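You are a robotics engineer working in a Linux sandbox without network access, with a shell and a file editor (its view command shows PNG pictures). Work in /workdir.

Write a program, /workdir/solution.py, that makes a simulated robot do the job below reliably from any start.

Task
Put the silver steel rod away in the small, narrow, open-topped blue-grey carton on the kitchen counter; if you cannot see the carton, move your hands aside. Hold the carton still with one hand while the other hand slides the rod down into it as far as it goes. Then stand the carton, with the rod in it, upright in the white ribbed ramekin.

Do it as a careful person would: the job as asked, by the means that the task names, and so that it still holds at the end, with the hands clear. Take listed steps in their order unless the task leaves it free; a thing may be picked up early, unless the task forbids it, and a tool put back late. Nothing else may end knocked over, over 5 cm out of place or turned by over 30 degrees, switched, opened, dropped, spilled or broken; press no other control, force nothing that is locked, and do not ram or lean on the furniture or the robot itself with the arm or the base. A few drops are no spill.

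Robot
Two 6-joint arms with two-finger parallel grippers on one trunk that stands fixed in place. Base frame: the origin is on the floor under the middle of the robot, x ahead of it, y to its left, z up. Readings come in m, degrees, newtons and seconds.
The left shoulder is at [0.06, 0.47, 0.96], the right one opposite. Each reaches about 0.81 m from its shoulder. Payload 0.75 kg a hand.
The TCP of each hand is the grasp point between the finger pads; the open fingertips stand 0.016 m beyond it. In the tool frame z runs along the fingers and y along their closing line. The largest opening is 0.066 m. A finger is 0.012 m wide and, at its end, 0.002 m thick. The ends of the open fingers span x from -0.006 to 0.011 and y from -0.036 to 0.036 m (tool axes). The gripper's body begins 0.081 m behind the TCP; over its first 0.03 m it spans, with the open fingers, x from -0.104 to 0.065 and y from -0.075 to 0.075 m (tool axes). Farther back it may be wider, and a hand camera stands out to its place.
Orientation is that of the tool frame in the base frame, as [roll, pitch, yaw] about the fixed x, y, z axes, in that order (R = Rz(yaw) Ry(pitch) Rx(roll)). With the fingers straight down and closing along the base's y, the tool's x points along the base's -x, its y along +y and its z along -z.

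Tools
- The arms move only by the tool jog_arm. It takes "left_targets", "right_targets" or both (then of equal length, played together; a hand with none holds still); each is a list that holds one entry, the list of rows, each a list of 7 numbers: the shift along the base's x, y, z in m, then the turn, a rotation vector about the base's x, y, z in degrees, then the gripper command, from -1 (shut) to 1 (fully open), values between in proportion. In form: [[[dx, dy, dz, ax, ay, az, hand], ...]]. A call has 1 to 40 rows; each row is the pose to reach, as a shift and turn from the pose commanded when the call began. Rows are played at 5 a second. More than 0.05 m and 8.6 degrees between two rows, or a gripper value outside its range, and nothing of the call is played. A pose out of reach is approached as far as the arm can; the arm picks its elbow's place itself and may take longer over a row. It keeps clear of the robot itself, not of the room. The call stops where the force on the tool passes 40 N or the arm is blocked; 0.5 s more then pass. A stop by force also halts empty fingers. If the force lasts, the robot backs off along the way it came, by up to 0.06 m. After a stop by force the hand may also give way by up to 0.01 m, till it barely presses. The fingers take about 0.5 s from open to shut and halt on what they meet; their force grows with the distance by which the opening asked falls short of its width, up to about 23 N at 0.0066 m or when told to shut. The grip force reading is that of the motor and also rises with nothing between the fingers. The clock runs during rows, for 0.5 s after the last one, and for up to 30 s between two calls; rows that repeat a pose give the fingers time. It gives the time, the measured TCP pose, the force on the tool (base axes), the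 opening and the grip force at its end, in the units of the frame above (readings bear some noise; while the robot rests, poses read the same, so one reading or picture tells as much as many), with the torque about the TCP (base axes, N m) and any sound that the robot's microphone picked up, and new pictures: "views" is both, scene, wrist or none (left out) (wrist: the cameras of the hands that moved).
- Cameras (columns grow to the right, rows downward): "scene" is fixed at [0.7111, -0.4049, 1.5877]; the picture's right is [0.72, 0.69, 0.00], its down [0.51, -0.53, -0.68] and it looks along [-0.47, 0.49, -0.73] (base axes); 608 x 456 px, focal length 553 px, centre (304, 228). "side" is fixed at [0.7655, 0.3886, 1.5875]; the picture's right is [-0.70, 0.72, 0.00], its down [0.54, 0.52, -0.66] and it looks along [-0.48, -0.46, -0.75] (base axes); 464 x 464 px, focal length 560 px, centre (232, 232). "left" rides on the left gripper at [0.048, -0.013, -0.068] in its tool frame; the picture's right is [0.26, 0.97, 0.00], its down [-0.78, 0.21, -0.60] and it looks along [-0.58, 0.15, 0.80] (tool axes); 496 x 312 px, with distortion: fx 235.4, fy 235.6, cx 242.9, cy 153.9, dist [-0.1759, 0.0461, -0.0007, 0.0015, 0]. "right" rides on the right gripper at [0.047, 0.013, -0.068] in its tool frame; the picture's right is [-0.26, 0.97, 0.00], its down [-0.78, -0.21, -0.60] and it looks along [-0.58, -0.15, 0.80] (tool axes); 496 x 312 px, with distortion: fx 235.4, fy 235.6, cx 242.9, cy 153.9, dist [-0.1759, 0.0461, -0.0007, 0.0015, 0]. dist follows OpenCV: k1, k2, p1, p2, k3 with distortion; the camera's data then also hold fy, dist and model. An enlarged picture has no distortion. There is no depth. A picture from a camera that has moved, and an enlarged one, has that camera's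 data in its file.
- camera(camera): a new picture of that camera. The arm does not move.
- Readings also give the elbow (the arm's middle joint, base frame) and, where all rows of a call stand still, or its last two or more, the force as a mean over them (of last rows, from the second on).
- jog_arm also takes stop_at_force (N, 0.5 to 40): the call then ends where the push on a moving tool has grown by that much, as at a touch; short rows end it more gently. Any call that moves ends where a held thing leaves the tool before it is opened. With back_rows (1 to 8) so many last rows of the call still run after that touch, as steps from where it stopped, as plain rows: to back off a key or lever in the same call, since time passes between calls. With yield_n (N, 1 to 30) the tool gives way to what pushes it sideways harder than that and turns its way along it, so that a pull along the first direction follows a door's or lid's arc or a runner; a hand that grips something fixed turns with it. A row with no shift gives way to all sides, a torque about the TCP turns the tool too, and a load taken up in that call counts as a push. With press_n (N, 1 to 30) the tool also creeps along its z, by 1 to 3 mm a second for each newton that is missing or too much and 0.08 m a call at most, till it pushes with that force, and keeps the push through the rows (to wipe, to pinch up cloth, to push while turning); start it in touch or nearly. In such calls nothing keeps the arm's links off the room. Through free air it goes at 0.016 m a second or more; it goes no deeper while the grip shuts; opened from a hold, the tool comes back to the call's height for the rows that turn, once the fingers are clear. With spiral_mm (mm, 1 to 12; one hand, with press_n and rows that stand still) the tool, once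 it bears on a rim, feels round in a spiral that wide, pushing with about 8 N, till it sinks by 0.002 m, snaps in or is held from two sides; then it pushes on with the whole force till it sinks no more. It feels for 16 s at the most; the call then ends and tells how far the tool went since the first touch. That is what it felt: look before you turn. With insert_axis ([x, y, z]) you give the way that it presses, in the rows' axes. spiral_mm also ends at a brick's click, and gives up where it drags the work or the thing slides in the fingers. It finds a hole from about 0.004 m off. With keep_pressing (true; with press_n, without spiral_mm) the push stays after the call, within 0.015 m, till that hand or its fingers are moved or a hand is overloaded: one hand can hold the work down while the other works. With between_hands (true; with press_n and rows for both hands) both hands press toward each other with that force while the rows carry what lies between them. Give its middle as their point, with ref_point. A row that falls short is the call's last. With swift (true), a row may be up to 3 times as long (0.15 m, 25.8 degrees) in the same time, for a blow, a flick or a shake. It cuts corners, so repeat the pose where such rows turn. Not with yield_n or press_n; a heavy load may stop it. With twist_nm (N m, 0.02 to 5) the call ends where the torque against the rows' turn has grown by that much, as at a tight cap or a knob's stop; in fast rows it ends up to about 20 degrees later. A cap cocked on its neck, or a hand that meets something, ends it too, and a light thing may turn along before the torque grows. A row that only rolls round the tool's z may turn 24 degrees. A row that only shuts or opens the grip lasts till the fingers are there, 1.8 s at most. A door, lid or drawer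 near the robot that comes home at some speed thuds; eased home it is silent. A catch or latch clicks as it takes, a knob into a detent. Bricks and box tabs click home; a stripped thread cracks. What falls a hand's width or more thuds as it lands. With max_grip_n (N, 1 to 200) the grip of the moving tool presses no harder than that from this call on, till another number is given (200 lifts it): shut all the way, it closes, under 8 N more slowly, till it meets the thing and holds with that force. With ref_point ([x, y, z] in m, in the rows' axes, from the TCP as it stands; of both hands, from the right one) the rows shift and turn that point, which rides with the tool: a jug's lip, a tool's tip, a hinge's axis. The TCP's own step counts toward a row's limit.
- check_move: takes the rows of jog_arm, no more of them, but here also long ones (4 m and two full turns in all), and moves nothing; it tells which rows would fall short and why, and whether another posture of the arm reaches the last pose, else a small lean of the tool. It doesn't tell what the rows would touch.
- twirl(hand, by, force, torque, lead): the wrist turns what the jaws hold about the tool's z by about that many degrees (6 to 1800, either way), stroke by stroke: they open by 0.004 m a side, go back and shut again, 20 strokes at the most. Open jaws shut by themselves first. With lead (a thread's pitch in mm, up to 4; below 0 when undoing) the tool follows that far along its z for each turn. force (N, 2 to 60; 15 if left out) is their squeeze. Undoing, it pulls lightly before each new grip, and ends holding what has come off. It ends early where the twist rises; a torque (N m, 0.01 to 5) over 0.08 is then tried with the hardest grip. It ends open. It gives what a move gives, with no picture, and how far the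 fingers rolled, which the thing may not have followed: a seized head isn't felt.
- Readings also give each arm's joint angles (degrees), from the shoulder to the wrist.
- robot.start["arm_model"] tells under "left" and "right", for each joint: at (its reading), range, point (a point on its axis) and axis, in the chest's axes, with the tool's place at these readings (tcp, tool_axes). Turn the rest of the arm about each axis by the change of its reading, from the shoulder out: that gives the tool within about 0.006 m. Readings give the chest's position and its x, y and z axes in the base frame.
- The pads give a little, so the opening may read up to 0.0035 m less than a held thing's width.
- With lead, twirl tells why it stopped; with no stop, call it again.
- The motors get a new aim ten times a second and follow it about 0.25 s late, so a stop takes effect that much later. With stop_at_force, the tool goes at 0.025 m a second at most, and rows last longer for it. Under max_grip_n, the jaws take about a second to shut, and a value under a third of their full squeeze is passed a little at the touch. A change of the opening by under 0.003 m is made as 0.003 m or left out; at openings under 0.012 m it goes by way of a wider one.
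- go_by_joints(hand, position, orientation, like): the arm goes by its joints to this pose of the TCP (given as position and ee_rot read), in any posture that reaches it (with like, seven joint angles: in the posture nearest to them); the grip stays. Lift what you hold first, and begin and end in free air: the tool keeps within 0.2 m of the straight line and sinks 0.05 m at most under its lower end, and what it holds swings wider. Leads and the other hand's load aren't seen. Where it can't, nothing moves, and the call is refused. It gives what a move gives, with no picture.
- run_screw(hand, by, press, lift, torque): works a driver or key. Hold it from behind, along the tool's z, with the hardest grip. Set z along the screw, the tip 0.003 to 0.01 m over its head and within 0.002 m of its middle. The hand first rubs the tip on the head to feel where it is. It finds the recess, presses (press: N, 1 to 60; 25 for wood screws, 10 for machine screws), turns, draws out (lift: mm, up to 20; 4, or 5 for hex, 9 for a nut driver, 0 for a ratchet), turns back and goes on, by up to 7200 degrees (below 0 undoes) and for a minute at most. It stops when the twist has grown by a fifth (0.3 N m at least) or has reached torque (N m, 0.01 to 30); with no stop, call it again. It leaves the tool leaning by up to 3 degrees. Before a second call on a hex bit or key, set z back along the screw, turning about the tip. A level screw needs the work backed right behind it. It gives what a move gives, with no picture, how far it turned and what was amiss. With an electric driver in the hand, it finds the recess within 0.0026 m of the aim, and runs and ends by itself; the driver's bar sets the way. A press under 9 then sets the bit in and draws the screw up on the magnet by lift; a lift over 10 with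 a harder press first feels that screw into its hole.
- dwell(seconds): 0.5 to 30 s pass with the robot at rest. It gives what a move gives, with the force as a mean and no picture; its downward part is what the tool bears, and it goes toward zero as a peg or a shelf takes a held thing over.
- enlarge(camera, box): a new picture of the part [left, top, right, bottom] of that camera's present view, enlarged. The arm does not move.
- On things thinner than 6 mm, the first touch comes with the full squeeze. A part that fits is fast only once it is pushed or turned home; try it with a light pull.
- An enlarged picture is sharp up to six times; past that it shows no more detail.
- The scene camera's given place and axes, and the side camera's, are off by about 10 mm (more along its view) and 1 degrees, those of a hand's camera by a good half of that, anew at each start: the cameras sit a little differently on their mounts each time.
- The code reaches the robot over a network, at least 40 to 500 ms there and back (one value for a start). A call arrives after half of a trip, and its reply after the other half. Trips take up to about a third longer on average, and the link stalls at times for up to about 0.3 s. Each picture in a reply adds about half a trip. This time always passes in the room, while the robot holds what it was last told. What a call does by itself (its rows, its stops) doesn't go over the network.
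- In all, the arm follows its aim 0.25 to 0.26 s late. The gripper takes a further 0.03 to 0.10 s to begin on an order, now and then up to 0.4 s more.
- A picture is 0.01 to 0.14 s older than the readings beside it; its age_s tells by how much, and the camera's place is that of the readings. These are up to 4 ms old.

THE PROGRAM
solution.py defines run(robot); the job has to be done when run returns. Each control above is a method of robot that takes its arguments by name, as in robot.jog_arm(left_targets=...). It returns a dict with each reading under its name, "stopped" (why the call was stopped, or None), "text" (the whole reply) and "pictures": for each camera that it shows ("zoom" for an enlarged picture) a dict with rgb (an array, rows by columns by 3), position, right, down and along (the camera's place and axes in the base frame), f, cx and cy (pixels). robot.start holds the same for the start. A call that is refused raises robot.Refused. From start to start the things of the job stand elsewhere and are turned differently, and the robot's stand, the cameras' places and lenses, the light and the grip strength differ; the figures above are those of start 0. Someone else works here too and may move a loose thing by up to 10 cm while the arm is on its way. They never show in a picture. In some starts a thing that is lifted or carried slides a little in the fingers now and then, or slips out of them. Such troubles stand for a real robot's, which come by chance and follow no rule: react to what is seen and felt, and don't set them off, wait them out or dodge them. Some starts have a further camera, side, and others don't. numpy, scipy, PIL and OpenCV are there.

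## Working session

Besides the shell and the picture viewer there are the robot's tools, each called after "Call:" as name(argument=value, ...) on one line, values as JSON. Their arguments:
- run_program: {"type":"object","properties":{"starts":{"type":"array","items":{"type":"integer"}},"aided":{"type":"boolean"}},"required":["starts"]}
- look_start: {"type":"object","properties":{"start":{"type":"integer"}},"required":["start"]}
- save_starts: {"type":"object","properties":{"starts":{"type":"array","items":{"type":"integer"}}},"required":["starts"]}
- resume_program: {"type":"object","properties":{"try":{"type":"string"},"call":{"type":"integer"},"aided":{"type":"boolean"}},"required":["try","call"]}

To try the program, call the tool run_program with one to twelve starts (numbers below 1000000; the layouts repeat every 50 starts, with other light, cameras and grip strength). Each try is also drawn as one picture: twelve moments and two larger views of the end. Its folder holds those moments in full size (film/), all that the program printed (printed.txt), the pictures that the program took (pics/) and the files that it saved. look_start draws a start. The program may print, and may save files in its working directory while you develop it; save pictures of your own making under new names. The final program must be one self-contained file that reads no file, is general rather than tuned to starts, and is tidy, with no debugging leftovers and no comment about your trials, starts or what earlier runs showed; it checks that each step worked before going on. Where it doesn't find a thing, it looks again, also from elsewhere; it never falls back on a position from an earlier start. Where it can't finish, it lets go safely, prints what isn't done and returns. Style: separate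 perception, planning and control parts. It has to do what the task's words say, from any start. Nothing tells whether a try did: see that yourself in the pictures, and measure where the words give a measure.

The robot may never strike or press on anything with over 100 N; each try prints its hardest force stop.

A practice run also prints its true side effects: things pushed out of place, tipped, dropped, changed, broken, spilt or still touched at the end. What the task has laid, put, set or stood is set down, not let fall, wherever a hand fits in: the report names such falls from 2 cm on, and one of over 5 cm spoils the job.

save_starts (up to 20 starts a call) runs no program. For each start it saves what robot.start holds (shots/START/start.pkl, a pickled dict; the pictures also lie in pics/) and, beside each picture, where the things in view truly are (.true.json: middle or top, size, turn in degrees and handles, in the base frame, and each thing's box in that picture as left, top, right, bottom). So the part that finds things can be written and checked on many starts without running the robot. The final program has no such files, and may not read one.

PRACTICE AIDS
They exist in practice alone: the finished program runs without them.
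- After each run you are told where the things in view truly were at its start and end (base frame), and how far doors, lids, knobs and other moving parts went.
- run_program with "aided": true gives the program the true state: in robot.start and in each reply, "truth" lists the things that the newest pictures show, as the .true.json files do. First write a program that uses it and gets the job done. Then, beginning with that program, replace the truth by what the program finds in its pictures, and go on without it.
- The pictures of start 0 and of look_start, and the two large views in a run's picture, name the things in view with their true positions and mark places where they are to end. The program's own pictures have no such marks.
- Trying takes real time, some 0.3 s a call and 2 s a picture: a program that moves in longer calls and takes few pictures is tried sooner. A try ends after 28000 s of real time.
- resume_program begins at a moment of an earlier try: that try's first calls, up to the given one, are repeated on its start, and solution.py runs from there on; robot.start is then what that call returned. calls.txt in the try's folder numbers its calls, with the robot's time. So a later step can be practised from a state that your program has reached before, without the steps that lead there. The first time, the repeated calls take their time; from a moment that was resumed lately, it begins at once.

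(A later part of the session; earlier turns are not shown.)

```bash
cd /workdir; cat src/p5_job.py
```

```text
# ======================================================================================
# Control: looking, handling and the job
# ======================================================================================

GRIP_FORCE = {CARTON: 20, ROD: 200}
ATTEMPTS = 20


class Body:
    """Moves the arms through free air, among the things it knows and with what it holds."""

    def __init__(self, robot):
        self.rig = Rig(robot)
        self.arms = self.rig.arms
        self.held = {}  # the grasp of each hand that holds something
        self.known = World()

    @property
    def world(self):
        for hand, grasp in self.held.items():
            self.known = self.known.with_pose(grasp.thing, self.arms[hand].pose @ np.linalg.inv(grasp.offset))
        return self.known

    def holds(self, arm):
        return arm.hand in self.held and arm.width > self.held[arm.hand].width - 0.005

    def obstacles(self, arm, *carried):
        return joined(self.world.body_without(*carried), *(other.body for other in self.arms.values() if other != arm))

    def travel(self, arm, joints):
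        world = self.world
        carried = world.group(self.held[arm.hand].thing) if arm.hand in self.held else ()
        load = placed(np.linalg.inv(arm.pose), world.body(*carried))
        path = route(world, arm.hand, arm.joints, joints, arm.width, self.obstacles(arm, *carried), load)
        if path is None:
            raise Mishap(f"the {arm.hand} arm has no free way")
        arm.follow(path, GENTLE if carried else FAST)

    def park(self, arm):
        """Draw an empty hand back from whatever is near it and put it aside."""
        if np.abs(arm.joints - PARKED[arm.hand]).max() < 0.1:
            return
        if gap(arm.body, self.world.body_without()) < 0.025 or arm.pose[2, 3] < COUNTER_Z + 0.07:
            high, near, _ = way_in(arm.hand, arm.pose)
            arm.slide(near)
            arm.slide(high)
        self.travel(arm, PARKED[arm.hand])

    def glance(self, point):
        """Close views of a point from the hands that are free."""
        views = []
        for hand, arm in self.arms.items():
            joints = None if hand in self.held else plan_glance(self.world, hand, point, self.obstacles(arm))
            if joints is not None:
                arm.open()
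                self.travel(arm, joints)
                views.append(self.rig.view(hand))
                self.park(arm)
        return views

    def tour(self):
        """A scene view and, unless something is held, views of the counter from both hands."""
        views = []
        for arm in () if self.held else self.arms.values():
            for joints in SURVEY * MIRROR[arm.hand]:
                self.travel(arm, joints)
                views.append(self.rig.view(arm.hand))
            self.travel(arm, SURVEY[0] * MIRROR[arm.hand])
            self.travel(arm, PARKED[arm.hand])
        return [self.rig.view("scene"), *views]


class Observer(Body):
    """Keeps what is known about the things up to date."""

    surveyed = False
    rod_offered = False  # whether the rod has been brought to the carton, and so may be in it
    wary = False  # whether something has gone wrong since the last look

    def survey(self):
        """Calibrate cameras and arms against each other, map the counter and find the things."""
        views = self.tour()
        self.rig.calibration.learn(views[0], views[1:])
        if min(self.rig.calibration.matched(hand) for hand in HANDS) < 4:
            raise Mishap("too few pictures of the counter could be matched")
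        self.known.front, feet = map_counter(views)
        self.find(RAMEKIN, CARTON, ROD)
        self.known.clutter, self.surveyed = clutter_at(feet, self.known), True

    def pictures_of(self, thing, pose, hands=(), earlier=()):
        """Close views of a place, in which the other things hide what lies behind them."""
        earlier = sharpest([view for view in earlier if view.name in HANDS], place(pose, thing.middle), 3)
        views = [*earlier, *self.rig.zoom(placed(pose, thing.body)), *(self.rig.view(hand) for hand in hands)]
        return [view.behind(self.world.body_without(thing)) for view in views]

    def rod_in_carton(self, hands=(), earlier=()):
        """The rod's pose if it is seen to stick out of the carton, or None."""
        carton = self.world.poses[CARTON]
        found = fit_in_carton(self.pictures_of(ROD, rods_in(carton)[0], hands, earlier), carton)
        return found.pose if found.merit > ROD_HEAD.least_merit else None

    def examine(self, thing, guess, views, shift, lead):
        """The best fit of a resting thing near a guess. With views from several sides, a carton may lean."""
        closer = self.pictures_of(thing, guess, earlier=views)
        found = fit_at_rest(thing, closer, guess, shift, lead)
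        if (thing is CARTON and found.merit < CARTON.sure_merit and len(closer) > 2
                and gap(placed(guess, CARTON.body), self.world.body(RAMEKIN)) < 0.06):
            propped = best_fit(CARTON, closer, propped_cartons(place(found.pose, CARTON.middle)), PROPPED)
            return propped if propped.merit > found.merit + 2 * CLEAR_LEAD else found
        return found

    def search(self, thing, views):
        """A thing's pose, looked for where it is expected and then wherever the views show its like, or None."""
        if thing is ROD and self.rod_offered and (pose := self.rod_in_carton(earlier=views)) is not None:
            return pose
        best, bar = None, thing.least_merit
        if thing in self.world.poses:
            found = self.examine(thing, at_rest(self.world, thing), views, 0.008, CLEAR_LEAD)
            if found.merit > bar:
                best, bar = found.pose, found.merit + CLEAR_LEAD
        if bar < thing.sure_merit:
            rest = [view.behind(self.world.body_without(thing) + [0, 0, 0, 0.005]) for view in views]
            for guesses in thing.sightings(rest, self.world.front):
                rough = best_fit(thing, sharpest(rest, place(guesses[0], thing.middle)), guesses, rough_doubt(thing))
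                found = self.examine(thing, rough.pose, views, 0.004, 0)
                if found.merit > bar:
                    best, bar = found.pose, found.merit
        return best

    def looks_for(self, thing):
        """Ever more views: from the scene camera, from close by where a thing is expected, and from all around."""
        views = [self.rig.view("scene")]
        if not (thing is CARTON and self.wary):  # from a single viewpoint, a fallen carton may seem to stand
            yield views
        if thing is ROD and self.rod_offered:
            yield (views := views + self.glance(place(self.world.poses[CARTON], CARTON_SIZE[2] * UP)))
        elif thing in self.world.poses:
            yield (views := views + self.glance(place(at_rest(self.world, thing), thing.middle)))
        yield views + self.tour()

    def find(self, *things):
        """Locate resting things, looking as thoroughly as it takes."""
        for thing in things:
            poses = (self.search(thing, views) for views in self.looks_for(thing))
            if (pose := next((pose for pose in poses if pose is not None), None)) is None:
                raise Mishap(f"the {thing.name} is not to be seen")
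            self.world.poses[thing] = pose

    def shift_of(self, thing, arm):
        """Look at a resting thing from close by. Returns how far it is from its known place, as far as can be seen."""
        pose = self.world.poses[thing]
        views = self.pictures_of(thing, pose, [arm.hand])
        found = fit_at_rest(thing, views, pose, 0.006)
        if found.merit < thing.least_merit:
            return np.inf if found.seen > 0.3 and found.quality < thing.least_merit else 0.0
        self.known = self.world.with_pose(thing, found.pose)
        return displacement(thing, pose, found.pose)

    def slip_in(self, arm, *helpers, unseen=0.0):
        """Measure a held thing in the fingers. Returns by how much it has slid, or `unseen`."""
        grasp = self.held[arm.hand]
        thing, pose = grasp.thing, self.world.poses[grasp.thing]

        def measure(*side_views):
            if not self.holds(arm):
                raise Mishap(f"the {thing.name} has slipped out of the fingers")
            views = self.pictures_of(thing, pose, [arm.hand, *(helper.hand for helper in helpers)])
            return fit_in_fingers(thing, [*views, *side_views], arm.pose, pose)

        found = measure()
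        doubtful = found.merit < thing.least_merit or displacement(thing, pose, found.pose) > 0.008
        if doubtful and found.seen < WELL_SEEN and len(self.held) == 1:
            found = measure(*self.glance(place(found.pose, thing.middle)))
        if found.merit < 0.8 * thing.least_merit:
            return unseen
        grasp.offset = np.linalg.solve(found.pose, arm.pose)
        return displacement(thing, pose, found.pose)


class Worker(Observer):
    """The skills, and the job that is made of them."""

    def take(self, grasp):
        """Close the fingers on a thing, looking at it once more before each part of the approach."""
        arm, thing = self.arms[grasp.hand], grasp.thing

        def stages():
            return way_in(arm.hand, grasp.tool(self.world))

        arm.open(grasp.opening)
        self.travel(arm, inverse(arm.hand, stages()[0]))
        for stage in (1, 2):
            if self.shift_of(thing, arm) > 0.012:
                raise Mishap(f"the {thing.name} is not where it was seen before")
            arm.slide(blend(arm.pose, stages()[stage], 0.75))
            arm.slide(stages()[stage], SLOW)
        arm.settle(stages()[2])
        arm.close(GRIP_FORCE[thing])
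        if thing is ROD and 0.005 < arm.width < grasp.width - 0.0023:
            self.world.poses[ROD] = reversed_rod(self.world.poses[ROD])
            raise Mishap("the fingers have closed on the rod's thin end")
        if not grasp.width - 0.0045 < arm.width < grasp.width + 0.002:
            self.world.missed[arm.hand].append(arm.joints)
            raise Mishap(f"the fingers did not get the {thing.name} as planned")
        pose = pinched(arm.pose, self.world.poses[thing])
        views = self.pictures_of(thing, pose, [arm.hand])
        found = fit(thing, views, pose, on_counter(thing, 0.002, 0.02), reluctance=0.01)
        pose = found.pose if found.merit > thing.least_merit else pose
        self.held[arm.hand] = replace(grasp, offset=np.linalg.solve(pose, arm.pose), skew=np.eye(4), origin=pose)

    def let_go(self, arm):
        """Open the fingers a little, then wide, and withdraw the hand."""
        world = self.world
        if arm.hand in self.held and not self.holds(arm):
            thing = self.held[arm.hand].thing
            self.known = world.with_pose(thing, at_rest(world, thing))
        self.held.pop(arm.hand, None)
        if arm.grip == -1:
            width = arm.width
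            arm.open(width + 0.008)
            arm.open(width + PLAY)
        self.park(arm)

    def carry(self, arm, goals, target=None):
        """Set a held thing down at the best of the goals, replanning if it slides or its target moves."""
        grasp = self.held[arm.hand]
        for _ in range(5):
            if target and self.shift_of(target, arm) == np.inf:
                self.find(target)
            plan = plan_carry(self.world, [grasp], goals(self.world))[1]
            if plan is None:
                self.world.missed[arm.hand].append(arm.joints)
                raise Mishap(f"there is no way to carry the {grasp.thing.name}")
            for stage in plan.stages:
                arm.slide(stage)
                if self.slip_in(arm) > 0.005 or (target and self.shift_of(target, arm) > 0.006):
                    break
            else:
                if any(abs(arm.feel_down(plan.goal @ grasp.offset)) < 0.007 for _ in range(2)):
                    return self.let_go(arm)
                arm.slide(plan.stages[-1], SLOW)
                if target:
                    self.find(target)
        raise Mishap(f"the {grasp.thing.name} does not come to rest where it should")

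    def rod_stages(self, aside=(0, 0, 0)):
        """The left hand's way down into the carton, aimed so far from its middle."""
        left, right = self.arms["left"], self.arms["right"]
        offset, carton = self.held["left"].offset, self.world.poses[CARTON]
        heading = plan_insertion(self.world, right.body, offset, left.joints)[1]
        if heading is None:
            raise Mishap("the rod cannot be brought over the carton")
        return [shifted(pose, carton[:3, :3] @ aside) for pose in way_down(carton, heading, offset)]

    def line_up(self, aside):
        """Hold the rod upright over the carton's mouth. Returns the tool's poses there and at the bottom."""
        left, right = self.arms["left"], self.arms["right"]
        for _ in range(4):
            side, over, home = self.rod_stages(aside)
            if np.abs(inverse("left", over) - left.joints).max() > 0.8:
                self.travel(left, inverse("left", side))
            left.slide(over, SLOW)
            left.settle(over, point=place(np.linalg.inv(self.held["left"].offset), ROD_LENGTH * UP))
            if self.slip_in(left, right, unseen=np.inf) < 0.003:
                return over, home
        raise Mishap("the rod is not seen to line up with the carton")

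    def insert(self):
        """Turn the rod upright over the held carton and slide it down until it stands on the floor."""
        left, right = self.arms["left"], self.arms["right"]
        left.slide(shifted(left.pose, 0.03 * UP))
        self.slip_in(left)
        self.rod_offered = True
        self.travel(left, inverse("left", self.rod_stages()[0]))
        self.slip_in(right)
        self.slip_in(left, right)
        for aside in ([0, 0, 0], [0, 0, 0], 0.003 * Y, -0.003 * Y, 0.006 * X, -0.006 * X):
            over, home = self.line_up(aside)
            above = left.feel_down(home)
            self.slip_in(left, right)
            if above > -0.01 and self.world.rod_depth > CARTON_DEPTH - 0.007:
                return
            left.slide(over, SLOW)
            self.slip_in(left, right)
        raise Mishap("the rod does not go into the carton")

    def pack(self, hold, pick):
        """Hold the carton, put the rod in, and take both to the ramekin."""
        left, right = self.arms["left"], self.arms["right"]
        self.take(hold)
        right.lean(0.005)
        self.take(pick)
        self.insert()
        self.let_go(left)
        pose = self.rod_in_carton(["right"])
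        if pose is None:
            raise Mishap("the rod is not to be seen in the carton")
        self.world.poses[ROD] = pose
        if plan_carry(self.world, [self.held["right"]], ramekin_goals(self.world))[0] < hold.cost + REGRASP:
            self.carry(right, ramekin_goals, RAMEKIN)

    def deliver(self, carry):
        self.take(carry.grasp)
        self.carry(self.arms[carry.grasp.hand], ramekin_goals, RAMEKIN)

    def move(self, grasp, goals):
        self.take(grasp)
        self.carry(self.arms[grasp.hand], lambda world: goals)

    def reseat(self, grasp):
        """Push the rod back into the fallen carton."""
        arm, shifts = self.arms[grasp.hand], way_back_in(self.world, grasp)
        self.take(grasp)
        for pose in [shifted(arm.pose, shift) for shift in shifts]:
            arm.slide(pose, SLOW)
        self.let_go(arm)

    def put_back(self, arm):
        """Set a held thing down where it was taken from."""
        grasp = self.held[arm.hand]
        down = grasp.origin @ grasp.offset
        if displacement(grasp.thing, grasp.origin, self.world.poses[grasp.thing]) > 0.01:
            arm.slide(shifted(arm.pose, max(0.0, COUNTER_Z + 0.1 - arm.pose[2, 3]) * UP))
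            self.travel(arm, inverse(arm.hand, shifted(down, 0.03 * UP)))
            arm.feel_down(down)

    def put_down(self, arm):
        """Set a held thing down on whatever is under it."""
        body = self.world.body(self.held[arm.hand].thing)
        arm.feel_down(shifted(arm.pose, (COUNTER_Z - (body[:, 2] - body[:, 3]).min()) * UP))

    def withdraw(self):
        """Put down what the hands hold and move them aside."""
        for arm in self.arms.values():
            for way in (self.put_back, self.put_down):
                with suppress(Mishap):
                    if self.holds(arm):
                        way(arm)
                    break
            self.let_go(arm)

    def advance(self):
        """Look at the counter and take the next step. Returns False when the job is seen to be done."""
        self.withdraw()
        if self.surveyed:
            self.find(RAMEKIN, CARTON, ROD)
        else:
            self.survey()
        self.wary = False
        if not self.world.undone():
            return False
        step = plan_next(self.world)
        if step is None:
            raise Mishap("the things lie where the hands cannot work with them")
        skill, arguments = step
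        self.world.steps.append(skill)
        getattr(self, skill)(*arguments)
        return True


def run(robot):
    worker = Worker(robot)
    for _ in range(ATTEMPTS):
        try:
            if not worker.advance():
                return print("The rod is in the carton, and the carton stands in the ramekin.")
        except Mishap as mishap:
            print(f"Trouble: {mishap}.")
            worker.wary = True
    with suppress(Mishap):
        worker.withdraw()
    print("Not done:", ", ".join(worker.world.undone()) or "the result could not be confirmed")
```

```bash
cd /workdir; cat src/p1_geometry.py src/p2a_calib.py
```

```text
"""Put the steel rod into its carton and stand the carton in the ramekin.

The arms' readings are off by some degrees, so the robot first calibrates itself: it matches
the counter's grain between the scene camera and the hand cameras. Things are then located by
fitting their shapes to the pictures. The right hand holds the carton, the left slides the rod
in, and the right carries both to the ramekin. After any mishap it looks again and replans.

Poses are 4 x 4 matrices in the base frame; lengths are in metres.
"""
from contextlib import suppress
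from copy import copy
from dataclasses import dataclass, field, replace
from functools import cached_property
from itertools import islice, product

import cv2
import numpy as np
from scipy.optimize import least_squares
from scipy.spatial.distance import cdist
from scipy.spatial.transform import Rotation

# ======================================================================================
# Geometry and kinematics
# ======================================================================================

COUNTER_Z = 0.89
# Carton frame: origin in the middle of its base, x along its wide side, z toward its mouth.
CARTON_SIZE = np.array([0.032, 0.022, 0.070])
CARTON_LIP, CARTON_FLOOR, CARTON_STRIPE = 0.0017, 0.004, (0.0450, 0.0474)
CARTON_DEPTH = CARTON_SIZE[2] - CARTON_FLOOR
# Rod frame: origin at its blunt head, z toward its tapered tip.
ROD_LENGTH, ROD_RADIUS = 0.120, 0.0055
ROD_PROFILE = ([0, 0.062, 0.066, 0.108, 0.120], [0.0055, 0.0055, 0.0042, 0.0042, 0.0026])  # radius along it
RAMEKIN_RADIUS, RAMEKIN_MOUTH, RAMEKIN_FOOT = 0.0445, 0.040, 0.042
RAMEKIN_HEIGHT, RAMEKIN_FLOOR = 0.046, 0.008

HANDS = ("left", "right")
SHOULDER = {"left": np.array([0.06, 0.47, 0.96]), "right": np.array([0.06, -0.47, 0.96])}
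UPPER_ARM, FOREARM, WRIST_TO_TCP = 0.3059, 0.3, 0.2
FINGERTIP, MAX_OPENING = 0.016, 0.066
PAD = np.array([0.004, 0, 0.009])  # where the fingers pinch, in the tool frame
LINE_OF_SIGHT = np.array([-0.3, 0, 1])  # from the TCP, in the tool frame: where the hand's camera sees best
WRIST_TO_TOOL = np.array([[0.0, 0, 1], [0, 1, 0], [-1, 0, 0]])
X, Y, UP = np.eye(3)


def unit(v):
    return v / np.linalg.norm(v, axis=-1, keepdims=True)


def turn(axis, angle):
    """Rotation matrix about the x, y or z axis (0, 1 or 2), by an angle in radians."""
    i, j = (axis + 1) % 3, (axis + 2) % 3
    matrix = np.eye(3)
    matrix[i, i] = matrix[j, j] = np.cos(angle)
    matrix[j, i], matrix[i, j] = np.sin(angle), -np.sin(angle)
    return matrix


def frame(position=(0, 0, 0), axes=np.eye(3)):
    pose = np.eye(4)
    pose[:3, :3], pose[:3, 3] = axes, position
    return pose


def twist(steps):
    """Poses from steps of six numbers: a shift and a rotation vector."""
    steps = np.asarray(steps, float)
    poses = np.broadcast_to(np.eye(4), steps.shape[:-1] + (4, 4)).copy()
    poses[..., :3, :3] = Rotation.from_rotvec(steps[..., 3:]).as_matrix()
    poses[..., :3, 3] = steps[..., :3]
    return poses


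def difference(start, end):
    """Shift and rotation vector, in base axes, that lead from one pose to another."""
    return end[:3, 3] - start[:3, 3], Rotation.from_matrix(end[:3, :3] @ start[:3, :3].T).as_rotvec()


def blend(start, end, share):
    shift, rotation = difference(start, end)
    axes = Rotation.from_rotvec(share * rotation).as_matrix() @ start[:3, :3]
    return frame(start[:3, 3] + share * shift, axes)


def shifted(pose, shift):
    return frame(pose[:3, 3] + shift, pose[:3, :3])


def place(pose, points):
    """Points given in the frame of a pose, in base coordinates."""
    return np.asarray(points) @ pose[:3, :3].T + pose[:3, 3]


def heading_of(direction):
    return np.degrees(np.arctan2(direction[1], direction[0]))


def tilt_of(pose):
    return np.degrees(np.arccos(np.clip(pose[2, 2], -1, 1)))


def standing(position, yaw):
    return frame(position, turn(2, np.radians(yaw)))


def tool_pose(position, heading, pitch):
    """Fingers that point toward `heading`, `pitch` degrees below level, and close level."""
    return frame(position, turn(2, np.radians(heading)) @ turn(1, np.radians(pitch)) @ WRIST_TO_TOOL)


def forward(hand, joints):
    """Tool pose for the joints: base, shoulder, elbow, forearm roll, wrist pitch, wrist roll."""
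    upper = turn(2, joints[0]) @ turn(1, joints[1])
    fore = upper @ turn(1, joints[2])
    wrist = fore @ turn(0, joints[3]) @ turn(1, joints[4]) @ turn(0, joints[5])
    position = SHOULDER[hand] + UPPER_ARM * upper[:, 0] + FOREARM * fore[:, 0] + WRIST_TO_TCP * wrist[:, 0]
    return frame(position, wrist @ WRIST_TO_TOOL)


def inverse(hand, pose):
    """Joints for a tool pose, with the elbow up. Out of reach, the elbow comes out straight."""
    reach = pose[:3, 3] - WRIST_TO_TCP * pose[:3, 2] - SHOULDER[hand]
    span = np.linalg.norm(reach)
    base = np.arctan2(reach[1], reach[0])
    rise = np.arccos(np.clip((span ** 2 + UPPER_ARM ** 2 - FOREARM ** 2) / (2 * span * UPPER_ARM), -1, 1))
    shoulder = -np.arcsin(reach[2] / span) - rise
    elbow = np.arccos(np.clip((span ** 2 - UPPER_ARM ** 2 - FOREARM ** 2) / (2 * UPPER_ARM * FOREARM), -1, 1))
    m = (turn(2, base) @ turn(1, shoulder + elbow)).T @ pose[:3, :3] @ WRIST_TO_TOOL.T
    return np.array([base, shoulder, elbow, np.arctan2(m[1, 0], -m[2, 0]),
                     np.arccos(np.clip(m[0, 0], -1, 1)), np.arctan2(m[0, 1], m[0, 2])])


def read_pose(reply, hand):
    axes = Rotation.from_euler("xyz", reply[f"{hand}_ee_rot"], degrees=True).as_matrix()
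    return frame(reply[f"{hand}_position"], axes)


# Bodies are rows of (x, y, z, radius): balls that together cover a thing.

def balls(start, end, count):
    return np.linspace(start, end, count)


def placed(pose, body):
    return np.column_stack([place(pose, body[:, :3]), body[:, 3]])


def joined(*bodies):
    return np.vstack([np.zeros((0, 4))] + [body for body in bodies if body is not None])


CARTON_BODY = joined(*(balls([x, 0, 0.012, 0.012], [x, 0, 0.060, 0.012], 5) for x in (-0.006, 0.006)))
ROD_BODY = balls([0, 0, ROD_RADIUS, ROD_RADIUS], [0, 0, ROD_LENGTH - ROD_RADIUS, ROD_RADIUS], 12)
RAMEKIN_BODY = np.array([[0.040 * np.cos(a), 0.040 * np.sin(a), z, 0.006]
                         for a in np.radians(np.arange(0, 360, 15)) for z in (0.008, 0.019, 0.030, 0.040)])
FINGER_BODY = np.vstack([np.stack([balls([0.002, 0.003, 0.011, 0.004], [-0.015, 0.017, -0.054, 0.012], 7),
                                   balls([0.006, 0.003, 0.011, 0.004], [0.017, 0.017, -0.054, 0.012], 7)],
                                  1).reshape(-1, 4), [0, 0.017, -0.068, 0.018]])
PALM_BODY = joined(balls([0, -0.057, -0.088, 0.023], [0, 0.057, -0.088, 0.023], 6),
                   balls([-0.045, 0, -0.112, 0.020], [-0.087, 0, -0.113, 0.030], 2),
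                   balls([0.030, 0, -0.086, 0.016], [0.048, 0, -0.080, 0.021], 2),
                   balls([-0.008, 0, -0.125, 0.033], [0, 0, -0.200, 0.038], 3))
FINGER_BALLS, FINGERTIP_BALLS = 2 * len(FINGER_BODY), 12


def arm_body(hand, joints, opening):
    """Fingers, palm and forearm in base coordinates, in order from the fingertips back."""
    tool = forward(hand, joints)
    finger = FINGER_BODY + [0, opening / 2, 0, 0]
    fingers = np.stack([finger, finger * [1, -1, 1, 1]], 1).reshape(-1, 4)
    elbow = SHOULDER[hand] + UPPER_ARM * (turn(2, joints[0]) @ turn(1, joints[1]))[:, 0]
    wrist = place(tool, -WRIST_TO_TCP * UP)
    return joined(placed(tool, joined(fingers, PALM_BODY)), balls([*wrist, 0.04], [*elbow, 0.04], 7)[1:])


def height_of(body):
    """How far a body's lowest point is above the counter."""
    return (body[:, 2] - body[:, 3]).min(initial=np.inf) - COUNTER_Z


def gap(body, others):
    """Least distance between the surfaces of two bodies."""
    if not len(others):
        return np.inf
    return (cdist(body[:, :3], others[:, :3]) - body[:, 3:] - others[:, 3]).min()


# ======================================================================================
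# Perception: pictures and self-calibration
# ======================================================================================

class View:
    """A picture and its camera, whose frame has x to the right, y down and z along the view."""

    def __init__(self, picture, name, arms):
        self.name = name
        self.arms = arms  # each arm's joint readings and opening at that moment
        self.rgb = picture["rgb"]
        self.focal = np.array([picture["f"], picture.get("fy", picture["f"])])
        self.centre = np.array([picture["cx"], picture["cy"]]) - 0.5
        self.distortion = np.array(picture.get("dist", np.zeros(5)), float)
        axes = np.column_stack([picture["right"], picture["down"], picture["along"]])
        self.told = frame(picture["position"], Rotation.from_matrix(axes).as_matrix())
        self.pose = self.told
        self.hidden_by = joined()  # body of whatever may stand in the way
        self.tint = 0.0  # blueness of the counter as this camera renders it
        self._features = {}

    def hide(self, body):
        self.hidden_by = body
        self.__dict__.pop("_range", None)

    def behind(self, body):
        """The same view with something more standing in the way."""
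        view = copy(self)
        view.hide(joined(self.hidden_by, body + [0, 0, 0, 0.0015]))
        return view

    def local(self, points):
        return (points - self.pose[:3, 3]) @ self.pose[:3, :3]

    def project(self, points):
        local = self.local(points)
        depth = np.maximum(local[..., 2], 1e-3)
        x, y = local[..., 0] / depth, local[..., 1] / depth
        if self.distortion.any():
            k1, k2, p1, p2, _ = self.distortion
            r2 = np.minimum(x * x + y * y, 4)
            radial = 1 + k1 * r2 + k2 * r2 * r2
            x, y = (x * radial + 2 * p1 * x * y + p2 * (r2 + 2 * x * x),
                    y * radial + 2 * p2 * x * y + p1 * (r2 + 2 * y * y))
        return np.stack([x, y], -1) * self.focal + self.centre

    def rays(self, pixels):
        """Unit directions, in the camera's frame, through the pixels."""
        matrix = np.array([[self.focal[0], 0, self.centre[0]], [0, self.focal[1], self.centre[1]], [0, 0, 1]])
        flat = cv2.undistortPoints(np.asarray(pixels, float).reshape(-1, 1, 2), matrix, self.distortion)[:, 0]
        return unit(np.column_stack([flat, np.ones(len(flat))]))

    def inside(self, pixels, margin=1):
        size = np.array(self.rgb.shape[1::-1])
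        return ((pixels >= margin) & (pixels <= size - 1 - margin)).all(-1)

    @cached_property
    def _range(self):
        """For every fourth pixel, how far the view is free."""
        rows, cols = self.rgb.shape[:2]
        pixels = np.stack(np.meshgrid(np.arange(0, cols + 3, 4), np.arange(0, rows + 3, 4)), -1)
        centres = self.local(self.hidden_by[:, :3])
        along = self.rays(pixels) @ centres.T
        hit = ((centres ** 2).sum(1) - along ** 2 < self.hidden_by[:, 3] ** 2) & (along > 0)
        return np.where(hit, along, 9).min(1, initial=9).reshape(pixels.shape[:2])

    def sees(self, points):
        pixels, local = self.project(points), self.local(points)
        inside = self.inside(pixels, 2) & (local[..., 2] > 0.01)
        cells = np.rint(np.where(inside[..., None], pixels, 0) / 4).astype(int)
        return inside & (np.linalg.norm(local, axis=-1) < self._range[cells[..., 1], cells[..., 0]])

    def scale(self, point):
        """Pixels per metre at a point."""
        return self.focal[0] / np.linalg.norm(self.local(point))

    def features(self, softness):
        """The picture's features, blurred by about so many pixels."""
        level = max(0, round(2 * np.log2(softness / 0.7)))
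        if 0 not in self._features:
            self._features[0] = features_of(self.rgb, self.tint)
        if level not in self._features:
            self._features[level] = blur(self._features[0], 0.7 * 2 ** (level / 2))
        return self._features[level]


def on_plane(camera, rays, height=COUNTER_Z):
    """Where rays of a camera meet a level plane."""
    directions = rays @ camera[:3, :3].T
    return camera[:3, 3] + directions * ((height - camera[2, 3]) / directions[:, 2])[:, None]


def sample(image, pixels):
    """Interpolated values of an image at an array of pixel positions."""
    flat = pixels.reshape(-1, pixels.shape[-2], 2).astype(np.float32)
    values = [cv2.remap(image, part, None, cv2.INTER_LINEAR, borderMode=cv2.BORDER_REPLICATE)
              for part in np.array_split(flat, len(flat) // 30000 + 1)]
    return np.concatenate(values).reshape(pixels.shape[:-1] + image.shape[2:])


def blur(image, sigma):
    return cv2.GaussianBlur(image, (0, 0), sigma)


def brightness(rgb):
    return np.log(cv2.cvtColor(rgb, cv2.COLOR_RGB2GRAY).astype(np.float32) + 10)


def blueness(rgb):
    smooth = blur(rgb.astype(np.float32), 0.8) + 10
    return np.log(smooth[..., 2] / smooth[..., 0])


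def features_of(rgb, tint):
    """Per pixel: the direction of lines, as cosine and sine of twice its angle, blueness and busyness."""
    grey = 16 * np.sqrt(blur(rgb.astype(np.float32), 0.8).mean(2) + 4)
    across, down = cv2.Scharr(grey, -1, 1, 0) / 32, cv2.Scharr(grey, -1, 0, 1) / 32
    energy = across ** 2 + down ** 2
    norm = energy + 0.5 * blur(energy, 3) + 1.5
    blue = np.clip((blueness(rgb) - tint) / 0.3, -0.3, 1)
    return np.dstack([(down ** 2 - across ** 2) / norm, -2 * across * down / norm, blue, energy / norm])


MAP_STEP = 0.001
MAP_POINTS = np.stack(np.meshgrid(np.arange(0.2, 0.95, MAP_STEP), np.arange(-0.65, 0.6, MAP_STEP),
                                  [COUNTER_Z], indexing="ij"), -1)[:, :, 0].astype(np.float32)


def grain_map(view):
    """The counter's grain as seen from straight above, and where the view shows any."""
    pixels = cv2.resize(np.float32(view.project(MAP_POINTS[2::5, 2::5])), None, fx=5, fy=5)
    top = sample(brightness(view.rgb), pixels)
    seen = view.inside(pixels) & (top > np.log(50))
    grain = blur(top, 1.2) - blur(top, 4)
    return seen * grain / (np.sqrt(blur(grain * grain, 6)) + 0.01), seen


def match_grain(view, reference, search, half=14):
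    """Pairs of counter points: where the view puts a patch of grain and where the reference has it."""
    grain, seen = grain_map(view)
    usable = cv2.erode(seen.astype(np.uint8), np.ones((2 * half + 1,) * 2, np.uint8)) & reference[1]
    wide = half + search
    cells = np.argwhere(usable[wide:-wide:20, wide:-wide:20]) * 20 + wide
    distance = np.linalg.norm(MAP_POINTS[tuple(cells.T)] - view.pose[:3, 3], axis=1)
    pairs = []
    for i, j in cells[np.argsort(distance)[:250]]:
        fit = cv2.matchTemplate(reference[0][i - wide:i + wide + 1, j - wide:j + wide + 1],
                                grain[i - half:i + half + 1, j - half:j + half + 1], cv2.TM_CCOEFF_NORMED)
        _, best, _, (col, row) = cv2.minMaxLoc(fit)
        if best > 0.4 and 0 < row < 2 * search and 0 < col < 2 * search:
            fine = [0.5 * (a - b) / (a - 2 * best + b - 1e-9)
                    for a, b in (fit[[row - 1, row + 1], col], fit[row, [col - 1, col + 1]])]
            shift = MAP_STEP * np.array([row + fine[0] - search, col + fine[1] - search, 0])
            pairs.append([MAP_POINTS[i, j], MAP_POINTS[i, j] + shift])
    return np.array(pairs).reshape(-1, 2, 3)


def register(view, reference):
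    """Rays of the view and the points of the reference that they show, or None."""
    for search, tolerance in ((55, 2.5), (8, 1.2), (4, 1.0)):
        pairs = match_grain(view, reference, search)
        if len(pairs) < 8:
            return None
        _, agree = cv2.findHomography(*(pairs[:, k, :2] / MAP_STEP for k in (0, 1)), cv2.RANSAC,
                                      tolerance, maxIters=5000)
        pairs = pairs[agree[:, 0] > 0]
        if len(pairs) < 8:
            return None
        rays, points = unit(view.local(pairs[:, 0])), pairs[:, 1]

        def misfit(step):
            miss = on_plane(view.pose @ twist(step), rays) - points
            return np.r_[miss[:, :2].ravel() / MAP_STEP, 20 * step[:3], 5 * step[3:]]

        view.pose = view.pose @ twist(least_squares(misfit, np.zeros(6), loss="soft_l1").x)
    if len(pairs) < 30:
        return None
    some = np.linspace(0, len(rays) - 1, min(len(rays), 50)).astype(int)
    return rays[some], points[some]


class Calibration:
    """The errors of the scene camera's pose and of each arm's joint zeros and camera mount."""

    SCENE_SPREAD = [0.010] * 3 + [0.012] * 3
    ARM_SPREAD = [0.015, 0.01, 0.01, 0.05, 0.05, 0.05] + [0.006] * 6
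    SPREAD = np.array(SCENE_SPREAD + 2 * ARM_SPREAD)
    FIRST = {"left": 6, "right": 18}
    RAY_NOISE = 0.004

    def __init__(self):
        self.errors = np.zeros(len(self.SPREAD))
        self.matches = []
        self.tints = {}

    def joint_errors(self, hand):
        return self.errors[self.FIRST[hand]:][:6]

    def camera_pose(self, view):
        if view.name not in HANDS:
            return view.told @ twist(self.errors[:6])
        joints = view.arms[view.name][0]
        mount = np.linalg.solve(forward(view.name, joints), view.told)
        mount = mount @ twist(self.errors[self.FIRST[view.name] + 6:][:6])
        return forward(view.name, joints + self.joint_errors(view.name)) @ mount

    def apply(self, view):
        """Give a view its true pose, its tint and the arms that stand in its way."""
        view.pose, view.tint = self.camera_pose(view), self.tints.get(view.name, 0.0)
        bodies = {hand: arm_body(hand, joints + self.joint_errors(hand), opening)
                  for hand, (joints, opening) in view.arms.items()}
        view.hide(joined(*(body[:FINGER_BALLS] if hand == view.name else body for hand, body in bodies.items())))
        return view

    def learn(self, scene, views):
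        """Match hand views to a scene view and fit all errors to every match so far."""
        reference = grain_map(scene)
        for view in views:
            match = register(view, reference)
            if match is not None:
                self.matches.append((view, match[0], unit(scene.local(match[1]))))

        def misfit(errors):
            self.errors = errors
            scene_pose, misses = self.camera_pose(scene), [errors / self.SPREAD]
            for view, rays, scene_rays in self.matches:
                seen = place(np.linalg.inv(self.camera_pose(view)), on_plane(scene_pose, scene_rays))
                misses.append((unit(seen) - rays).ravel() / self.RAY_NOISE)
            return np.concatenate(misses)

        self.errors = least_squares(misfit, self.errors, x_scale=self.SPREAD).x
        counter, blues = MAP_POINTS[200:500:10, 350:950:10], {}
        for view in map(self.apply, [scene, *views]):
            blues.setdefault(view.name, []).extend(sample(blueness(view.rgb), view.project(counter))[view.sees(counter)])
        self.tints = {name: float(np.median(values)) for name, values in blues.items() if values}
        for view in [scene, *views]:
            self.apply(view)

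    def matched(self, hand):
        return sum(view.name == hand for view, _, _ in self.matches)
```

```bash
cd /workdir; cat src/p2b_things.py
```

```text
# ======================================================================================
# Perception: the three things
# ======================================================================================

# An outline tells what a thing should look like from an eye point, in the thing's own frame.
# Each row is a point, a direction and three weights: for a line in that direction, for blueness,
# and for a picture that does not change along that direction.

def marks(points, direction, line=0.0, blue=0.0, even=0.0):
    points = np.reshape(points, (-1, 3))
    return np.column_stack([points, np.broadcast_to(direction, points.shape),
                            np.broadcast_to([line, blue, even], (len(points), 3))])


def spaced(start, end, spacing=0.005):
    count = max(2, round(np.linalg.norm(end - start) / spacing))
    return start + np.outer((np.arange(count) + 0.5) / count, end - start)


def carton_outline(eye, _):
    half, middle = CARTON_SIZE / 2, CARTON_SIZE[2] / 2 * UP
    faces = {(axis, sign): sign * (eye - middle)[axis] > half[axis] for axis in range(3) for sign in (-1, 1)}
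    rows = []
    for axis, first, second in product(range(3), (-1, 1), (-1, 1)):
        a, b = (axis + 1) % 3, (axis + 2) % 3
        along, out = np.eye(3)[axis], first * np.eye(3)[a] + second * np.eye(3)[b]
        edge = spaced(middle + (out - along) * half, middle + (out + along) * half)
        shown = int(faces[a, first]) + int(faces[b, second])
        if shown == 1:
            aside = unit(np.cross(along, eye - edge[0]))
            aside *= 0.0012 * np.sign(aside @ out)
            rows += [marks(edge, along, line=1), marks(edge - aside, along, blue=1), marks(edge + aside, along, blue=-1)]
        elif shown == 2:
            rows.append(marks(edge, along, line=0.4))
    for axis, sign in product(range(2), (-1, 1)):
        along, out = np.eye(3)[1 - axis], sign * np.eye(3)[axis]
        if faces[axis, sign]:
            foot = spaced((out - 0.9 * along) * half, (out + 0.9 * along) * half)
            rows += [marks(foot + height * UP, along, line=1) for height in CARTON_STRIPE]
        if faces[2, 1]:
            lip = spaced((out - along) * (half - CARTON_LIP), (out + along) * (half - CARTON_LIP))
            rows.append(marks(lip + 2 * middle, along, line=0.6))
    return np.vstack(rows)


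def rod_outline(eye, up):
    aside = unit(np.cross(UP, eye))

    def around(*degrees):
        return np.outer(np.sin(np.radians(degrees)), aside) + np.outer(np.cos(np.radians(degrees)), np.cross(aside, UP))

    def sky(normal):
        """Steel looks bluish where it mirrors the ceiling, and not where it mirrors the counter."""
        toward = unit(eye - ROD_LENGTH / 2 * UP)
        return np.clip(3 * (2 * (toward @ normal) * normal - toward) @ up, -1, 1)

    heights = spaced(0 * UP, ROD_LENGTH * UP, 0.003)
    radii = np.interp(heights[:, 2], *ROD_PROFILE)[:, None]
    blue = np.mean([sky(out) for out in around(-20, 0, 20)])
    rows = [marks(heights + radii * out, UP, line=0.5, blue=0.35 * blue, even=1) for out in around(-30, 30)]
    for side in (-aside, aside):
        rows += [marks(heights + 0.95 * radii * side, UP, line=1, blue=0.15 * max(blue, 0)),
                 marks(heights + (radii + 0.0015) * side, UP, line=-0.6, blue=-0.5 * max(blue, 0), even=-1)]
    for end, out, radius in ((0, -1, ROD_PROFILE[1][0]), (ROD_LENGTH, 1, ROD_PROFILE[1][-1])):
        front = radius * around(-50, -23, 0, 23, 50) + end * UP
        for step in (0.002, 0.005, 0.008):
            rows += [marks(front + out * step * UP, UP, line=-0.7, blue=-0.3 * max(blue, 0)),
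                     marks(front - out * step * UP, UP, line=0.7, blue=0.3 * max(blue, 0))]
        facing = out * unit(eye - end * UP)[2]
        rim = around(*range(-60, 300 if facing > 0 else 61, 20))
        weight = radius / ROD_RADIUS * (1 + 2 * max(facing, 0))
        rows.append(marks(radius * rim + end * UP, np.cross(UP, rim), line=weight))
        if facing > 0.4:
            rows += [marks(0.55 * radius * rim + end * UP, np.cross(UP, rim), line=-0.5 * weight, even=0.5 * weight),
                     marks((radius + 0.002) * rim + end * UP, np.cross(UP, rim), even=-0.5 * weight)]
    return np.vstack(rows)


def rod_head_outline(eye, up):
    """The part of the rod that sticks out of the carton."""
    outline = rod_outline(eye, up)
    return outline[outline[:, 2] < ROD_LENGTH - CARTON_DEPTH - 0.003]


def ramekin_outline(eye, _):
    angles = np.radians(np.arange(0, 360, 6))
    out = np.column_stack([np.cos(angles), np.sin(angles), 0 * angles])
    along = np.cross(UP, out)
    near = out @ eye > RAMEKIN_RADIUS
    rim = (RAMEKIN_HEIGHT - 0.001) * UP
    rows = [marks((RAMEKIN_RADIUS * out + rim)[~near], along[~near], line=1),
            marks(RAMEKIN_MOUTH * out + rim, along, line=1),
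            marks((RAMEKIN_FOOT * out + 0.002 * UP)[near], along[near], line=1),
            marks((RAMEKIN_RADIUS - 0.002) * out[~near] + rim, UP, blue=1),
            marks((RAMEKIN_RADIUS + 0.003) * out[~near] + rim, UP, blue=-1)]
    return np.vstack(rows)


def evidence(view, outline, poses, softness):
    """How well each pose of an outline fits a view; `softness` is a blur in metres."""
    points = np.einsum("pij,nj->pni", poses[:, :3, :3], outline[:, :3]) + poses[:, None, :3, 3]
    pixels = view.project(points)
    ahead = view.project(points[0] + 1e-3 * outline[:, 3:6] @ poses[0, :3, :3].T) - pixels[0]
    angles = 2 * np.arctan2(ahead[:, 1], ahead[:, 0])
    line, blue, even = outline[:, 6:].T
    weights = np.column_stack([(line + even) * np.cos(angles), (line + even) * np.sin(angles), blue, -even])
    features = view.features(softness * view.scale(points[0].mean(0)))
    return np.einsum("pnc,nc->p", sample(features, pixels), weights)


@dataclass
class Fit:
    pose: np.ndarray
    quality: float  # share of the visible outline that the pictures confirm
    seen: float  # how many whole outlines the views show together

    @property
    def merit(self):
        return self.quality * self.seen / (self.seen + 0.3)


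def fit(thing, views, guess, spread, axes=np.eye(3), reluctance=0.0, finest=0.0004):
    """The best pose near a guess.

    `spread` is the guess's doubt, as shifts and turns along the axes. With `reluctance`, each such
    doubt of change has to be earned by so much more evidence.
    """
    random, spread = np.random.default_rng(0), np.array(spread, float)
    reach = np.array([1, 1, 1, *[thing.middle[2]] * 3])
    softness = max((spread * reach).max(), 2 * finest)
    pivot, change = frame(place(guess, thing.middle), axes), np.zeros(6)
    local = np.linalg.solve(pivot, guess)
    while True:
        changes = change + random.normal(size=(150, 6)) * np.minimum(spread, softness / reach)
        changes[0] = change
        poses = pivot @ twist(changes) @ local
        scores, seen, weight = 0, 0, 0
        for view in views:
            whole = thing.outline(np.linalg.solve(poses[0], view.pose)[:3, 3], poses[0, 2, :3])
            shown = whole[view.sees(place(poses[0], whole[:, :3]))]
            if len(shown) > len(whole) / 10:
                scores = scores + evidence(view, shown, poses, max(softness / 2, finest))
                seen += len(shown) / len(whole)
                weight += shown[:, 6:8].clip(0).sum()
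        if not seen:
            return Fit(guess, 0.0, 0.0)
        ranks = np.argsort(scores / weight * seen - reluctance * np.abs(changes / (spread + 1e-9)).sum(1))
        if softness < finest:
            return Fit(poses[ranks[-1]], scores[ranks[-1]] / weight, seen)
        change, softness = changes[ranks[-5:]].mean(0), 0.72 * softness


SEARCH_STEP = 2 * MAP_STEP
SEARCH_POINTS = MAP_POINTS[20:640:2, 180:1160:2]
KERNEL_Y, KERNEL_X = np.meshgrid(*[SEARCH_STEP * np.arange(-45, 46)] * 2)
KERNEL_RADIUS = np.hypot(KERNEL_X, KERNEL_Y)


def top_view(views, front, height):
    """The features on a level plane above the counter, averaged over the views that show it."""
    points = SEARCH_POINTS + np.float32(height * UP)
    total, count = 0, 0.5
    for view in views:
        seen = (view.sees(points) & (points[..., 0] > front + 0.012))[..., None]
        total = total + seen * features_of(sample(view.rgb, view.project(points)), view.tint)
        count = count + seen
    return np.float32(total / count)


def mean_over(image, region):
    return cv2.filter2D(image, -1, np.float32(region / region.sum()))


def peaks(response, count):
    highest = cv2.dilate(response, np.ones((21, 21), np.uint8))
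    cells = np.argwhere((response == highest) & (response > 0.01))
    return [tuple(cell) for cell in cells[np.argsort(-response[tuple(cells.T)])[:count]]]


def carton_sightings(views, front):
    blue = top_view(views, front, 0.02)[..., 2].clip(0)
    around = mean_over(blue, (KERNEL_RADIUS > 0.04) & (KERNEL_RADIUS < 0.07))
    response = mean_over(blue, KERNEL_RADIUS < 0.012) - 2 * around
    return [resting_cartons(SEARCH_POINTS[cell]) for cell in peaks(response, 3)]


def resting_cartons(point):
    """Poses of the carton at a point of the counter: upright, and lying on either side."""
    point = np.array([*point[:2], COUNTER_Z])
    poses = [standing(point, yaw) for yaw in range(0, 180, 45)]
    for side, yaw in product((0, 1), range(0, 360, 45)):
        lying = frame(axes=turn(1, np.pi / 2) @ turn(2, side * np.pi / 2)) @ frame(-CARTON.middle)
        poses.append(standing(point + CARTON_SIZE[side] / 2 * UP, yaw) @ lying)
    return poses


def propped_cartons(point):
    """Poses of the carton at a slant over a point of the counter, as when it leans on something."""
    return [standing([*point[:2], COUNTER_Z + 0.04], yaw) @ frame(axes=turn(1, tilt) @ turn(2, roll)) @ frame(-CARTON.middle)
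            for yaw, tilt, roll in product(range(0, 360, 45), np.radians([20, 55, 90]), (0, np.pi / 2))]


def rod_sightings(views, front):
    top = top_view(views, front, ROD_RADIUS)
    headings, responses = np.radians(np.arange(0, 180, 5)), []
    for heading in headings:
        along = np.abs(KERNEL_X * np.cos(heading) + KERNEL_Y * np.sin(heading))
        aside = np.abs(KERNEL_Y * np.cos(heading) - KERNEL_X * np.sin(heading))
        lines = top @ np.float32([-np.cos(2 * heading), np.sin(2 * heading), 0, 0])
        lines = lines + top[..., 2].clip(0, 0.3)
        body = mean_over(lines, (along < ROD_LENGTH / 2) & (aside < ROD_RADIUS))
        beyond = mean_over(lines, (along > 0.065) & (along < 0.09) & (aside < ROD_RADIUS))
        beside = mean_over(lines, (along < ROD_LENGTH / 2) & (aside > 0.009) & (aside < 0.02))
        responses.append(body - beyond.clip(0) - beside.clip(0))
    best = headings[np.argmax(responses, 0)]
    return [[lying_rod(SEARCH_POINTS[cell], best[cell] + flip) for flip in (0, np.pi)]
            for cell in peaks(np.max(responses, 0), 4)]


def lying_rod(middle, heading):
    axes = turn(2, heading) @ turn(1, np.pi / 2)
    return frame([*middle[:2], COUNTER_Z + ROD_RADIUS] - ROD_LENGTH / 2 * axes[:, 2], axes)


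def ramekin_sightings(views, front):
    top = top_view(views, front, RAMEKIN_HEIGHT)
    ring = np.abs(KERNEL_RADIUS - (RAMEKIN_RADIUS + RAMEKIN_MOUTH) / 2) < 0.004
    angle = 2 * np.arctan2(KERNEL_Y, KERNEL_X)
    response = sum(cv2.filter2D(top[..., k], -1, np.float32(ring * wave / ring.sum()))
                   for k, wave in enumerate((np.cos(angle), -np.sin(angle))))
    return [[standing(SEARCH_POINTS[cell], 0)] for cell in peaks(response, 3)]


@dataclass(frozen=True, eq=False)
class Thing:
    name: str
    outline: callable
    sightings: callable  # for each place where it may be, some poses to try
    body: np.ndarray
    middle: np.ndarray
    least_merit: float  # of a fit that counts as the thing

    @property
    def sure_merit(self):
        """With a fit that is better than this, there is no need to look for another."""
        return 1.35 * self.least_merit


CARTON = Thing("carton", carton_outline, carton_sightings, CARTON_BODY, CARTON_SIZE[2] / 2 * UP, 0.25)
ROD = Thing("rod", rod_outline, rod_sightings, ROD_BODY, ROD_LENGTH / 2 * UP, 0.29)
ROD_HEAD = replace(ROD, outline=rod_head_outline, least_merit=0.21)
RAMEKIN = Thing("ramekin", ramekin_outline, ramekin_sightings, RAMEKIN_BODY, RAMEKIN_HEIGHT / 2 * UP, 0.2)


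def sharpest(views, point, count=4):
    """The views that show a point best."""
    shown = [view for view in views if view.sees(point + 0.015 * UP)]
    return sorted(shown, key=lambda view: -view.scale(point))[:count]


def on_counter(thing, shift, turning=0.15):
    """The doubt in the pose of a thing that rests on the counter."""
    return [shift, shift, 0, 0, 0, 0 if thing is RAMEKIN else turning]


def rough_doubt(thing):
    """The doubt in the poses that a sighting suggests."""
    return on_counter(thing, 0.016, 0.4) if thing is CARTON else on_counter(thing, 0.005, 0.05)


CLEAR_LEAD = 0.03  # in merit, by which a new fit has to beat what was known before
WELL_SEEN = 0.9  # share of an outline that it takes more than the holding hand's camera to see
IN_FINGERS = np.array([0.006, 0.0015, 0.004, 0.015, 0.07, 0.015])  # along the tool's axes: a thing slides and swings
PROPPED = [0.016, 0.016, 0.012, 0.3, 0.3, 0.4]
IN_CARTON = [0.0015, 0.0015, 0.001, 0.025, 0.025, 0]  # along the carton's axes


def pinched(tool, pose):
    """Where a thing ends up once the fingers have centred and squared it."""
    local = np.linalg.solve(tool, pose)
    across = max(local[:3, 0], local[:3, 1], key=lambda axis: abs(axis[1]))
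    square = Rotation.from_rotvec(np.cross(across * np.sign(across[1]), Y)).as_matrix()
    local = frame(PAD, square) @ frame(-PAD) @ local
    local[1, 3] = 0
    return tool @ local


def swung(tool, pose):
    """Poses of a held thing after it has swung about the pads, and perhaps slid down between them."""
    pads = tool @ frame(PAD)
    return [pads @ frame(-sag * pads[2, :3] * [1, 0, 1], turn(1, angle)) @ np.linalg.solve(pads, pose)
            for sag, angle in product((0, 0.016), np.arange(-4, 5) * 0.18)]


def lies(carton):
    return tilt_of(carton) > 80 and carton[2, 3] < COUNTER_Z + 0.022


def rods_in(carton):
    """The ways in which the rod may rest in the carton. It may have slid out a way if that lies."""
    if lies(carton):
        heading = np.radians(heading_of(-carton[:3, 2]))
        return [lying_rod(place(carton, (CARTON_SIZE[2] + ROD_LENGTH / 2 - depth) * UP), heading + slant)
                for depth, slant in product(np.linspace(0.014, CARTON_DEPTH, 6), (0, -0.15, 0.15))]
    poses = []
    for foot, mouth, side in product((0, -0.008, 0.008), (0, -0.007, 0.007), (-0.002, 0.002)):
        tip = np.array([foot, -side, CARTON_FLOOR])
        down = unit(tip - [mouth, side, CARTON_SIZE[2]])
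        across = unit(np.cross(Y, down))
        poses.append(carton @ frame(tip - ROD_LENGTH * down, np.column_stack([across, np.cross(down, across), down])))
    return poses


def reversed_rod(pose):
    return pose @ frame(ROD_LENGTH * UP, turn(0, np.pi))


def best_fit(thing, views, guesses, *doubt):
    return max((fit(thing, views, guess, *doubt) for guess in guesses), key=lambda found: found.merit)


def fit_at_rest(thing, views, pose, shift, lead=CLEAR_LEAD):
    """A resting thing near a pose, or in another way there that looks much like it and fits better by `lead`."""
    doubts = on_counter(thing, 0.002, 0.03), on_counter(thing, shift)  # a wide search may lose a faint end
    found = max((fit(thing, views, pose, doubt) for doubt in doubts), key=lambda found: found.merit)
    if thing is RAMEKIN:
        return found
    rivals = [reversed_rod(found.pose)] if thing is ROD else resting_cartons(place(found.pose, CARTON.middle))
    rival = best_fit(thing, views, rivals, rough_doubt(thing))
    return rival if rival.merit > found.merit + lead else found


def fit_in_carton(views, carton):
    doubt = [on_counter(ROD, 0.004, 0.06)] if lies(carton) else [IN_CARTON, carton[:3, :3], 0.004]
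    return best_fit(ROD_HEAD, views, rods_in(carton), *doubt)


def fit_in_fingers(thing, views, tool, pose):
    """A held thing near its known pose or, if that is not convincing, clearly seen to have swung."""
    near = fit(thing, views, pose, IN_FINGERS, tool[:3, :3], 0.015)
    if near.merit > thing.sure_merit:
        return near
    far = best_fit(thing, views, swung(tool, pose), 2 * IN_FINGERS, tool[:3, :3], 0.015)
    telling = thing is CARTON or far.seen > WELL_SEEN  # from its own hand, the rod looks alike however it swings
    return far if telling and far.merit > max(1.25 * near.merit, thing.least_merit) else near


# ======================================================================================
# Perception: the rest of the counter
# ======================================================================================

def sort_pixels(view):
    """The pixels that show the counter's speckled stone, and those that show something dark or blue."""
    grey = blur(brightness(view.rgb), 0.8)
    speckle = np.abs(grey - blur(grey, 1.6))
    busy = cv2.medianBlur(np.uint8(np.minimum(4000 * speckle, 255)), 7) > 32
    grey, blue = blur(grey, 1.5), blur(blueness(view.rgb), 1.5) - view.tint
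    stone = cv2.morphologyEx(np.uint8(busy & (blue < 0.08) & (grey > np.log(45))), cv2.MORPH_OPEN, np.ones((9, 9)))
    usual = np.median(grey[stone > 0]) if stone.any() else 0
    return np.dstack([stone, (grey < usual - 0.7) | ((blue > 0.25) & (grey < usual))])


def map_counter(views):
    """The x of the counter's front edge, and the feet of whatever stands tall on the counter."""
    grid = MAP_POINTS[:620:10, 150:1150:10]
    points = grid[:, :, None] + np.outer([0, 0.05, 0.06, 0.07, 0.08, 0.09], UP)
    votes, count = 0, 0
    for view in views:
        seen = view.sees(points)[..., None]
        votes = votes + seen * sample(sort_pixels(view), view.project(points)).astype(int)
        count = count + seen
    bare = votes[:, :, 0, 0] >= 0.5 * count[:, :, 0, 0]
    foreign = (votes[:, :, 1:, 1] > np.maximum(1, 0.6 * count[:, :, 1:, 0])).any(2)
    front = grid[np.argmax(bare[:, 40:80].mean(1) > 0.6), 0, 0]
    return front, grid[foreign & ~bare & (grid[..., 0] > front + 0.03)]
```

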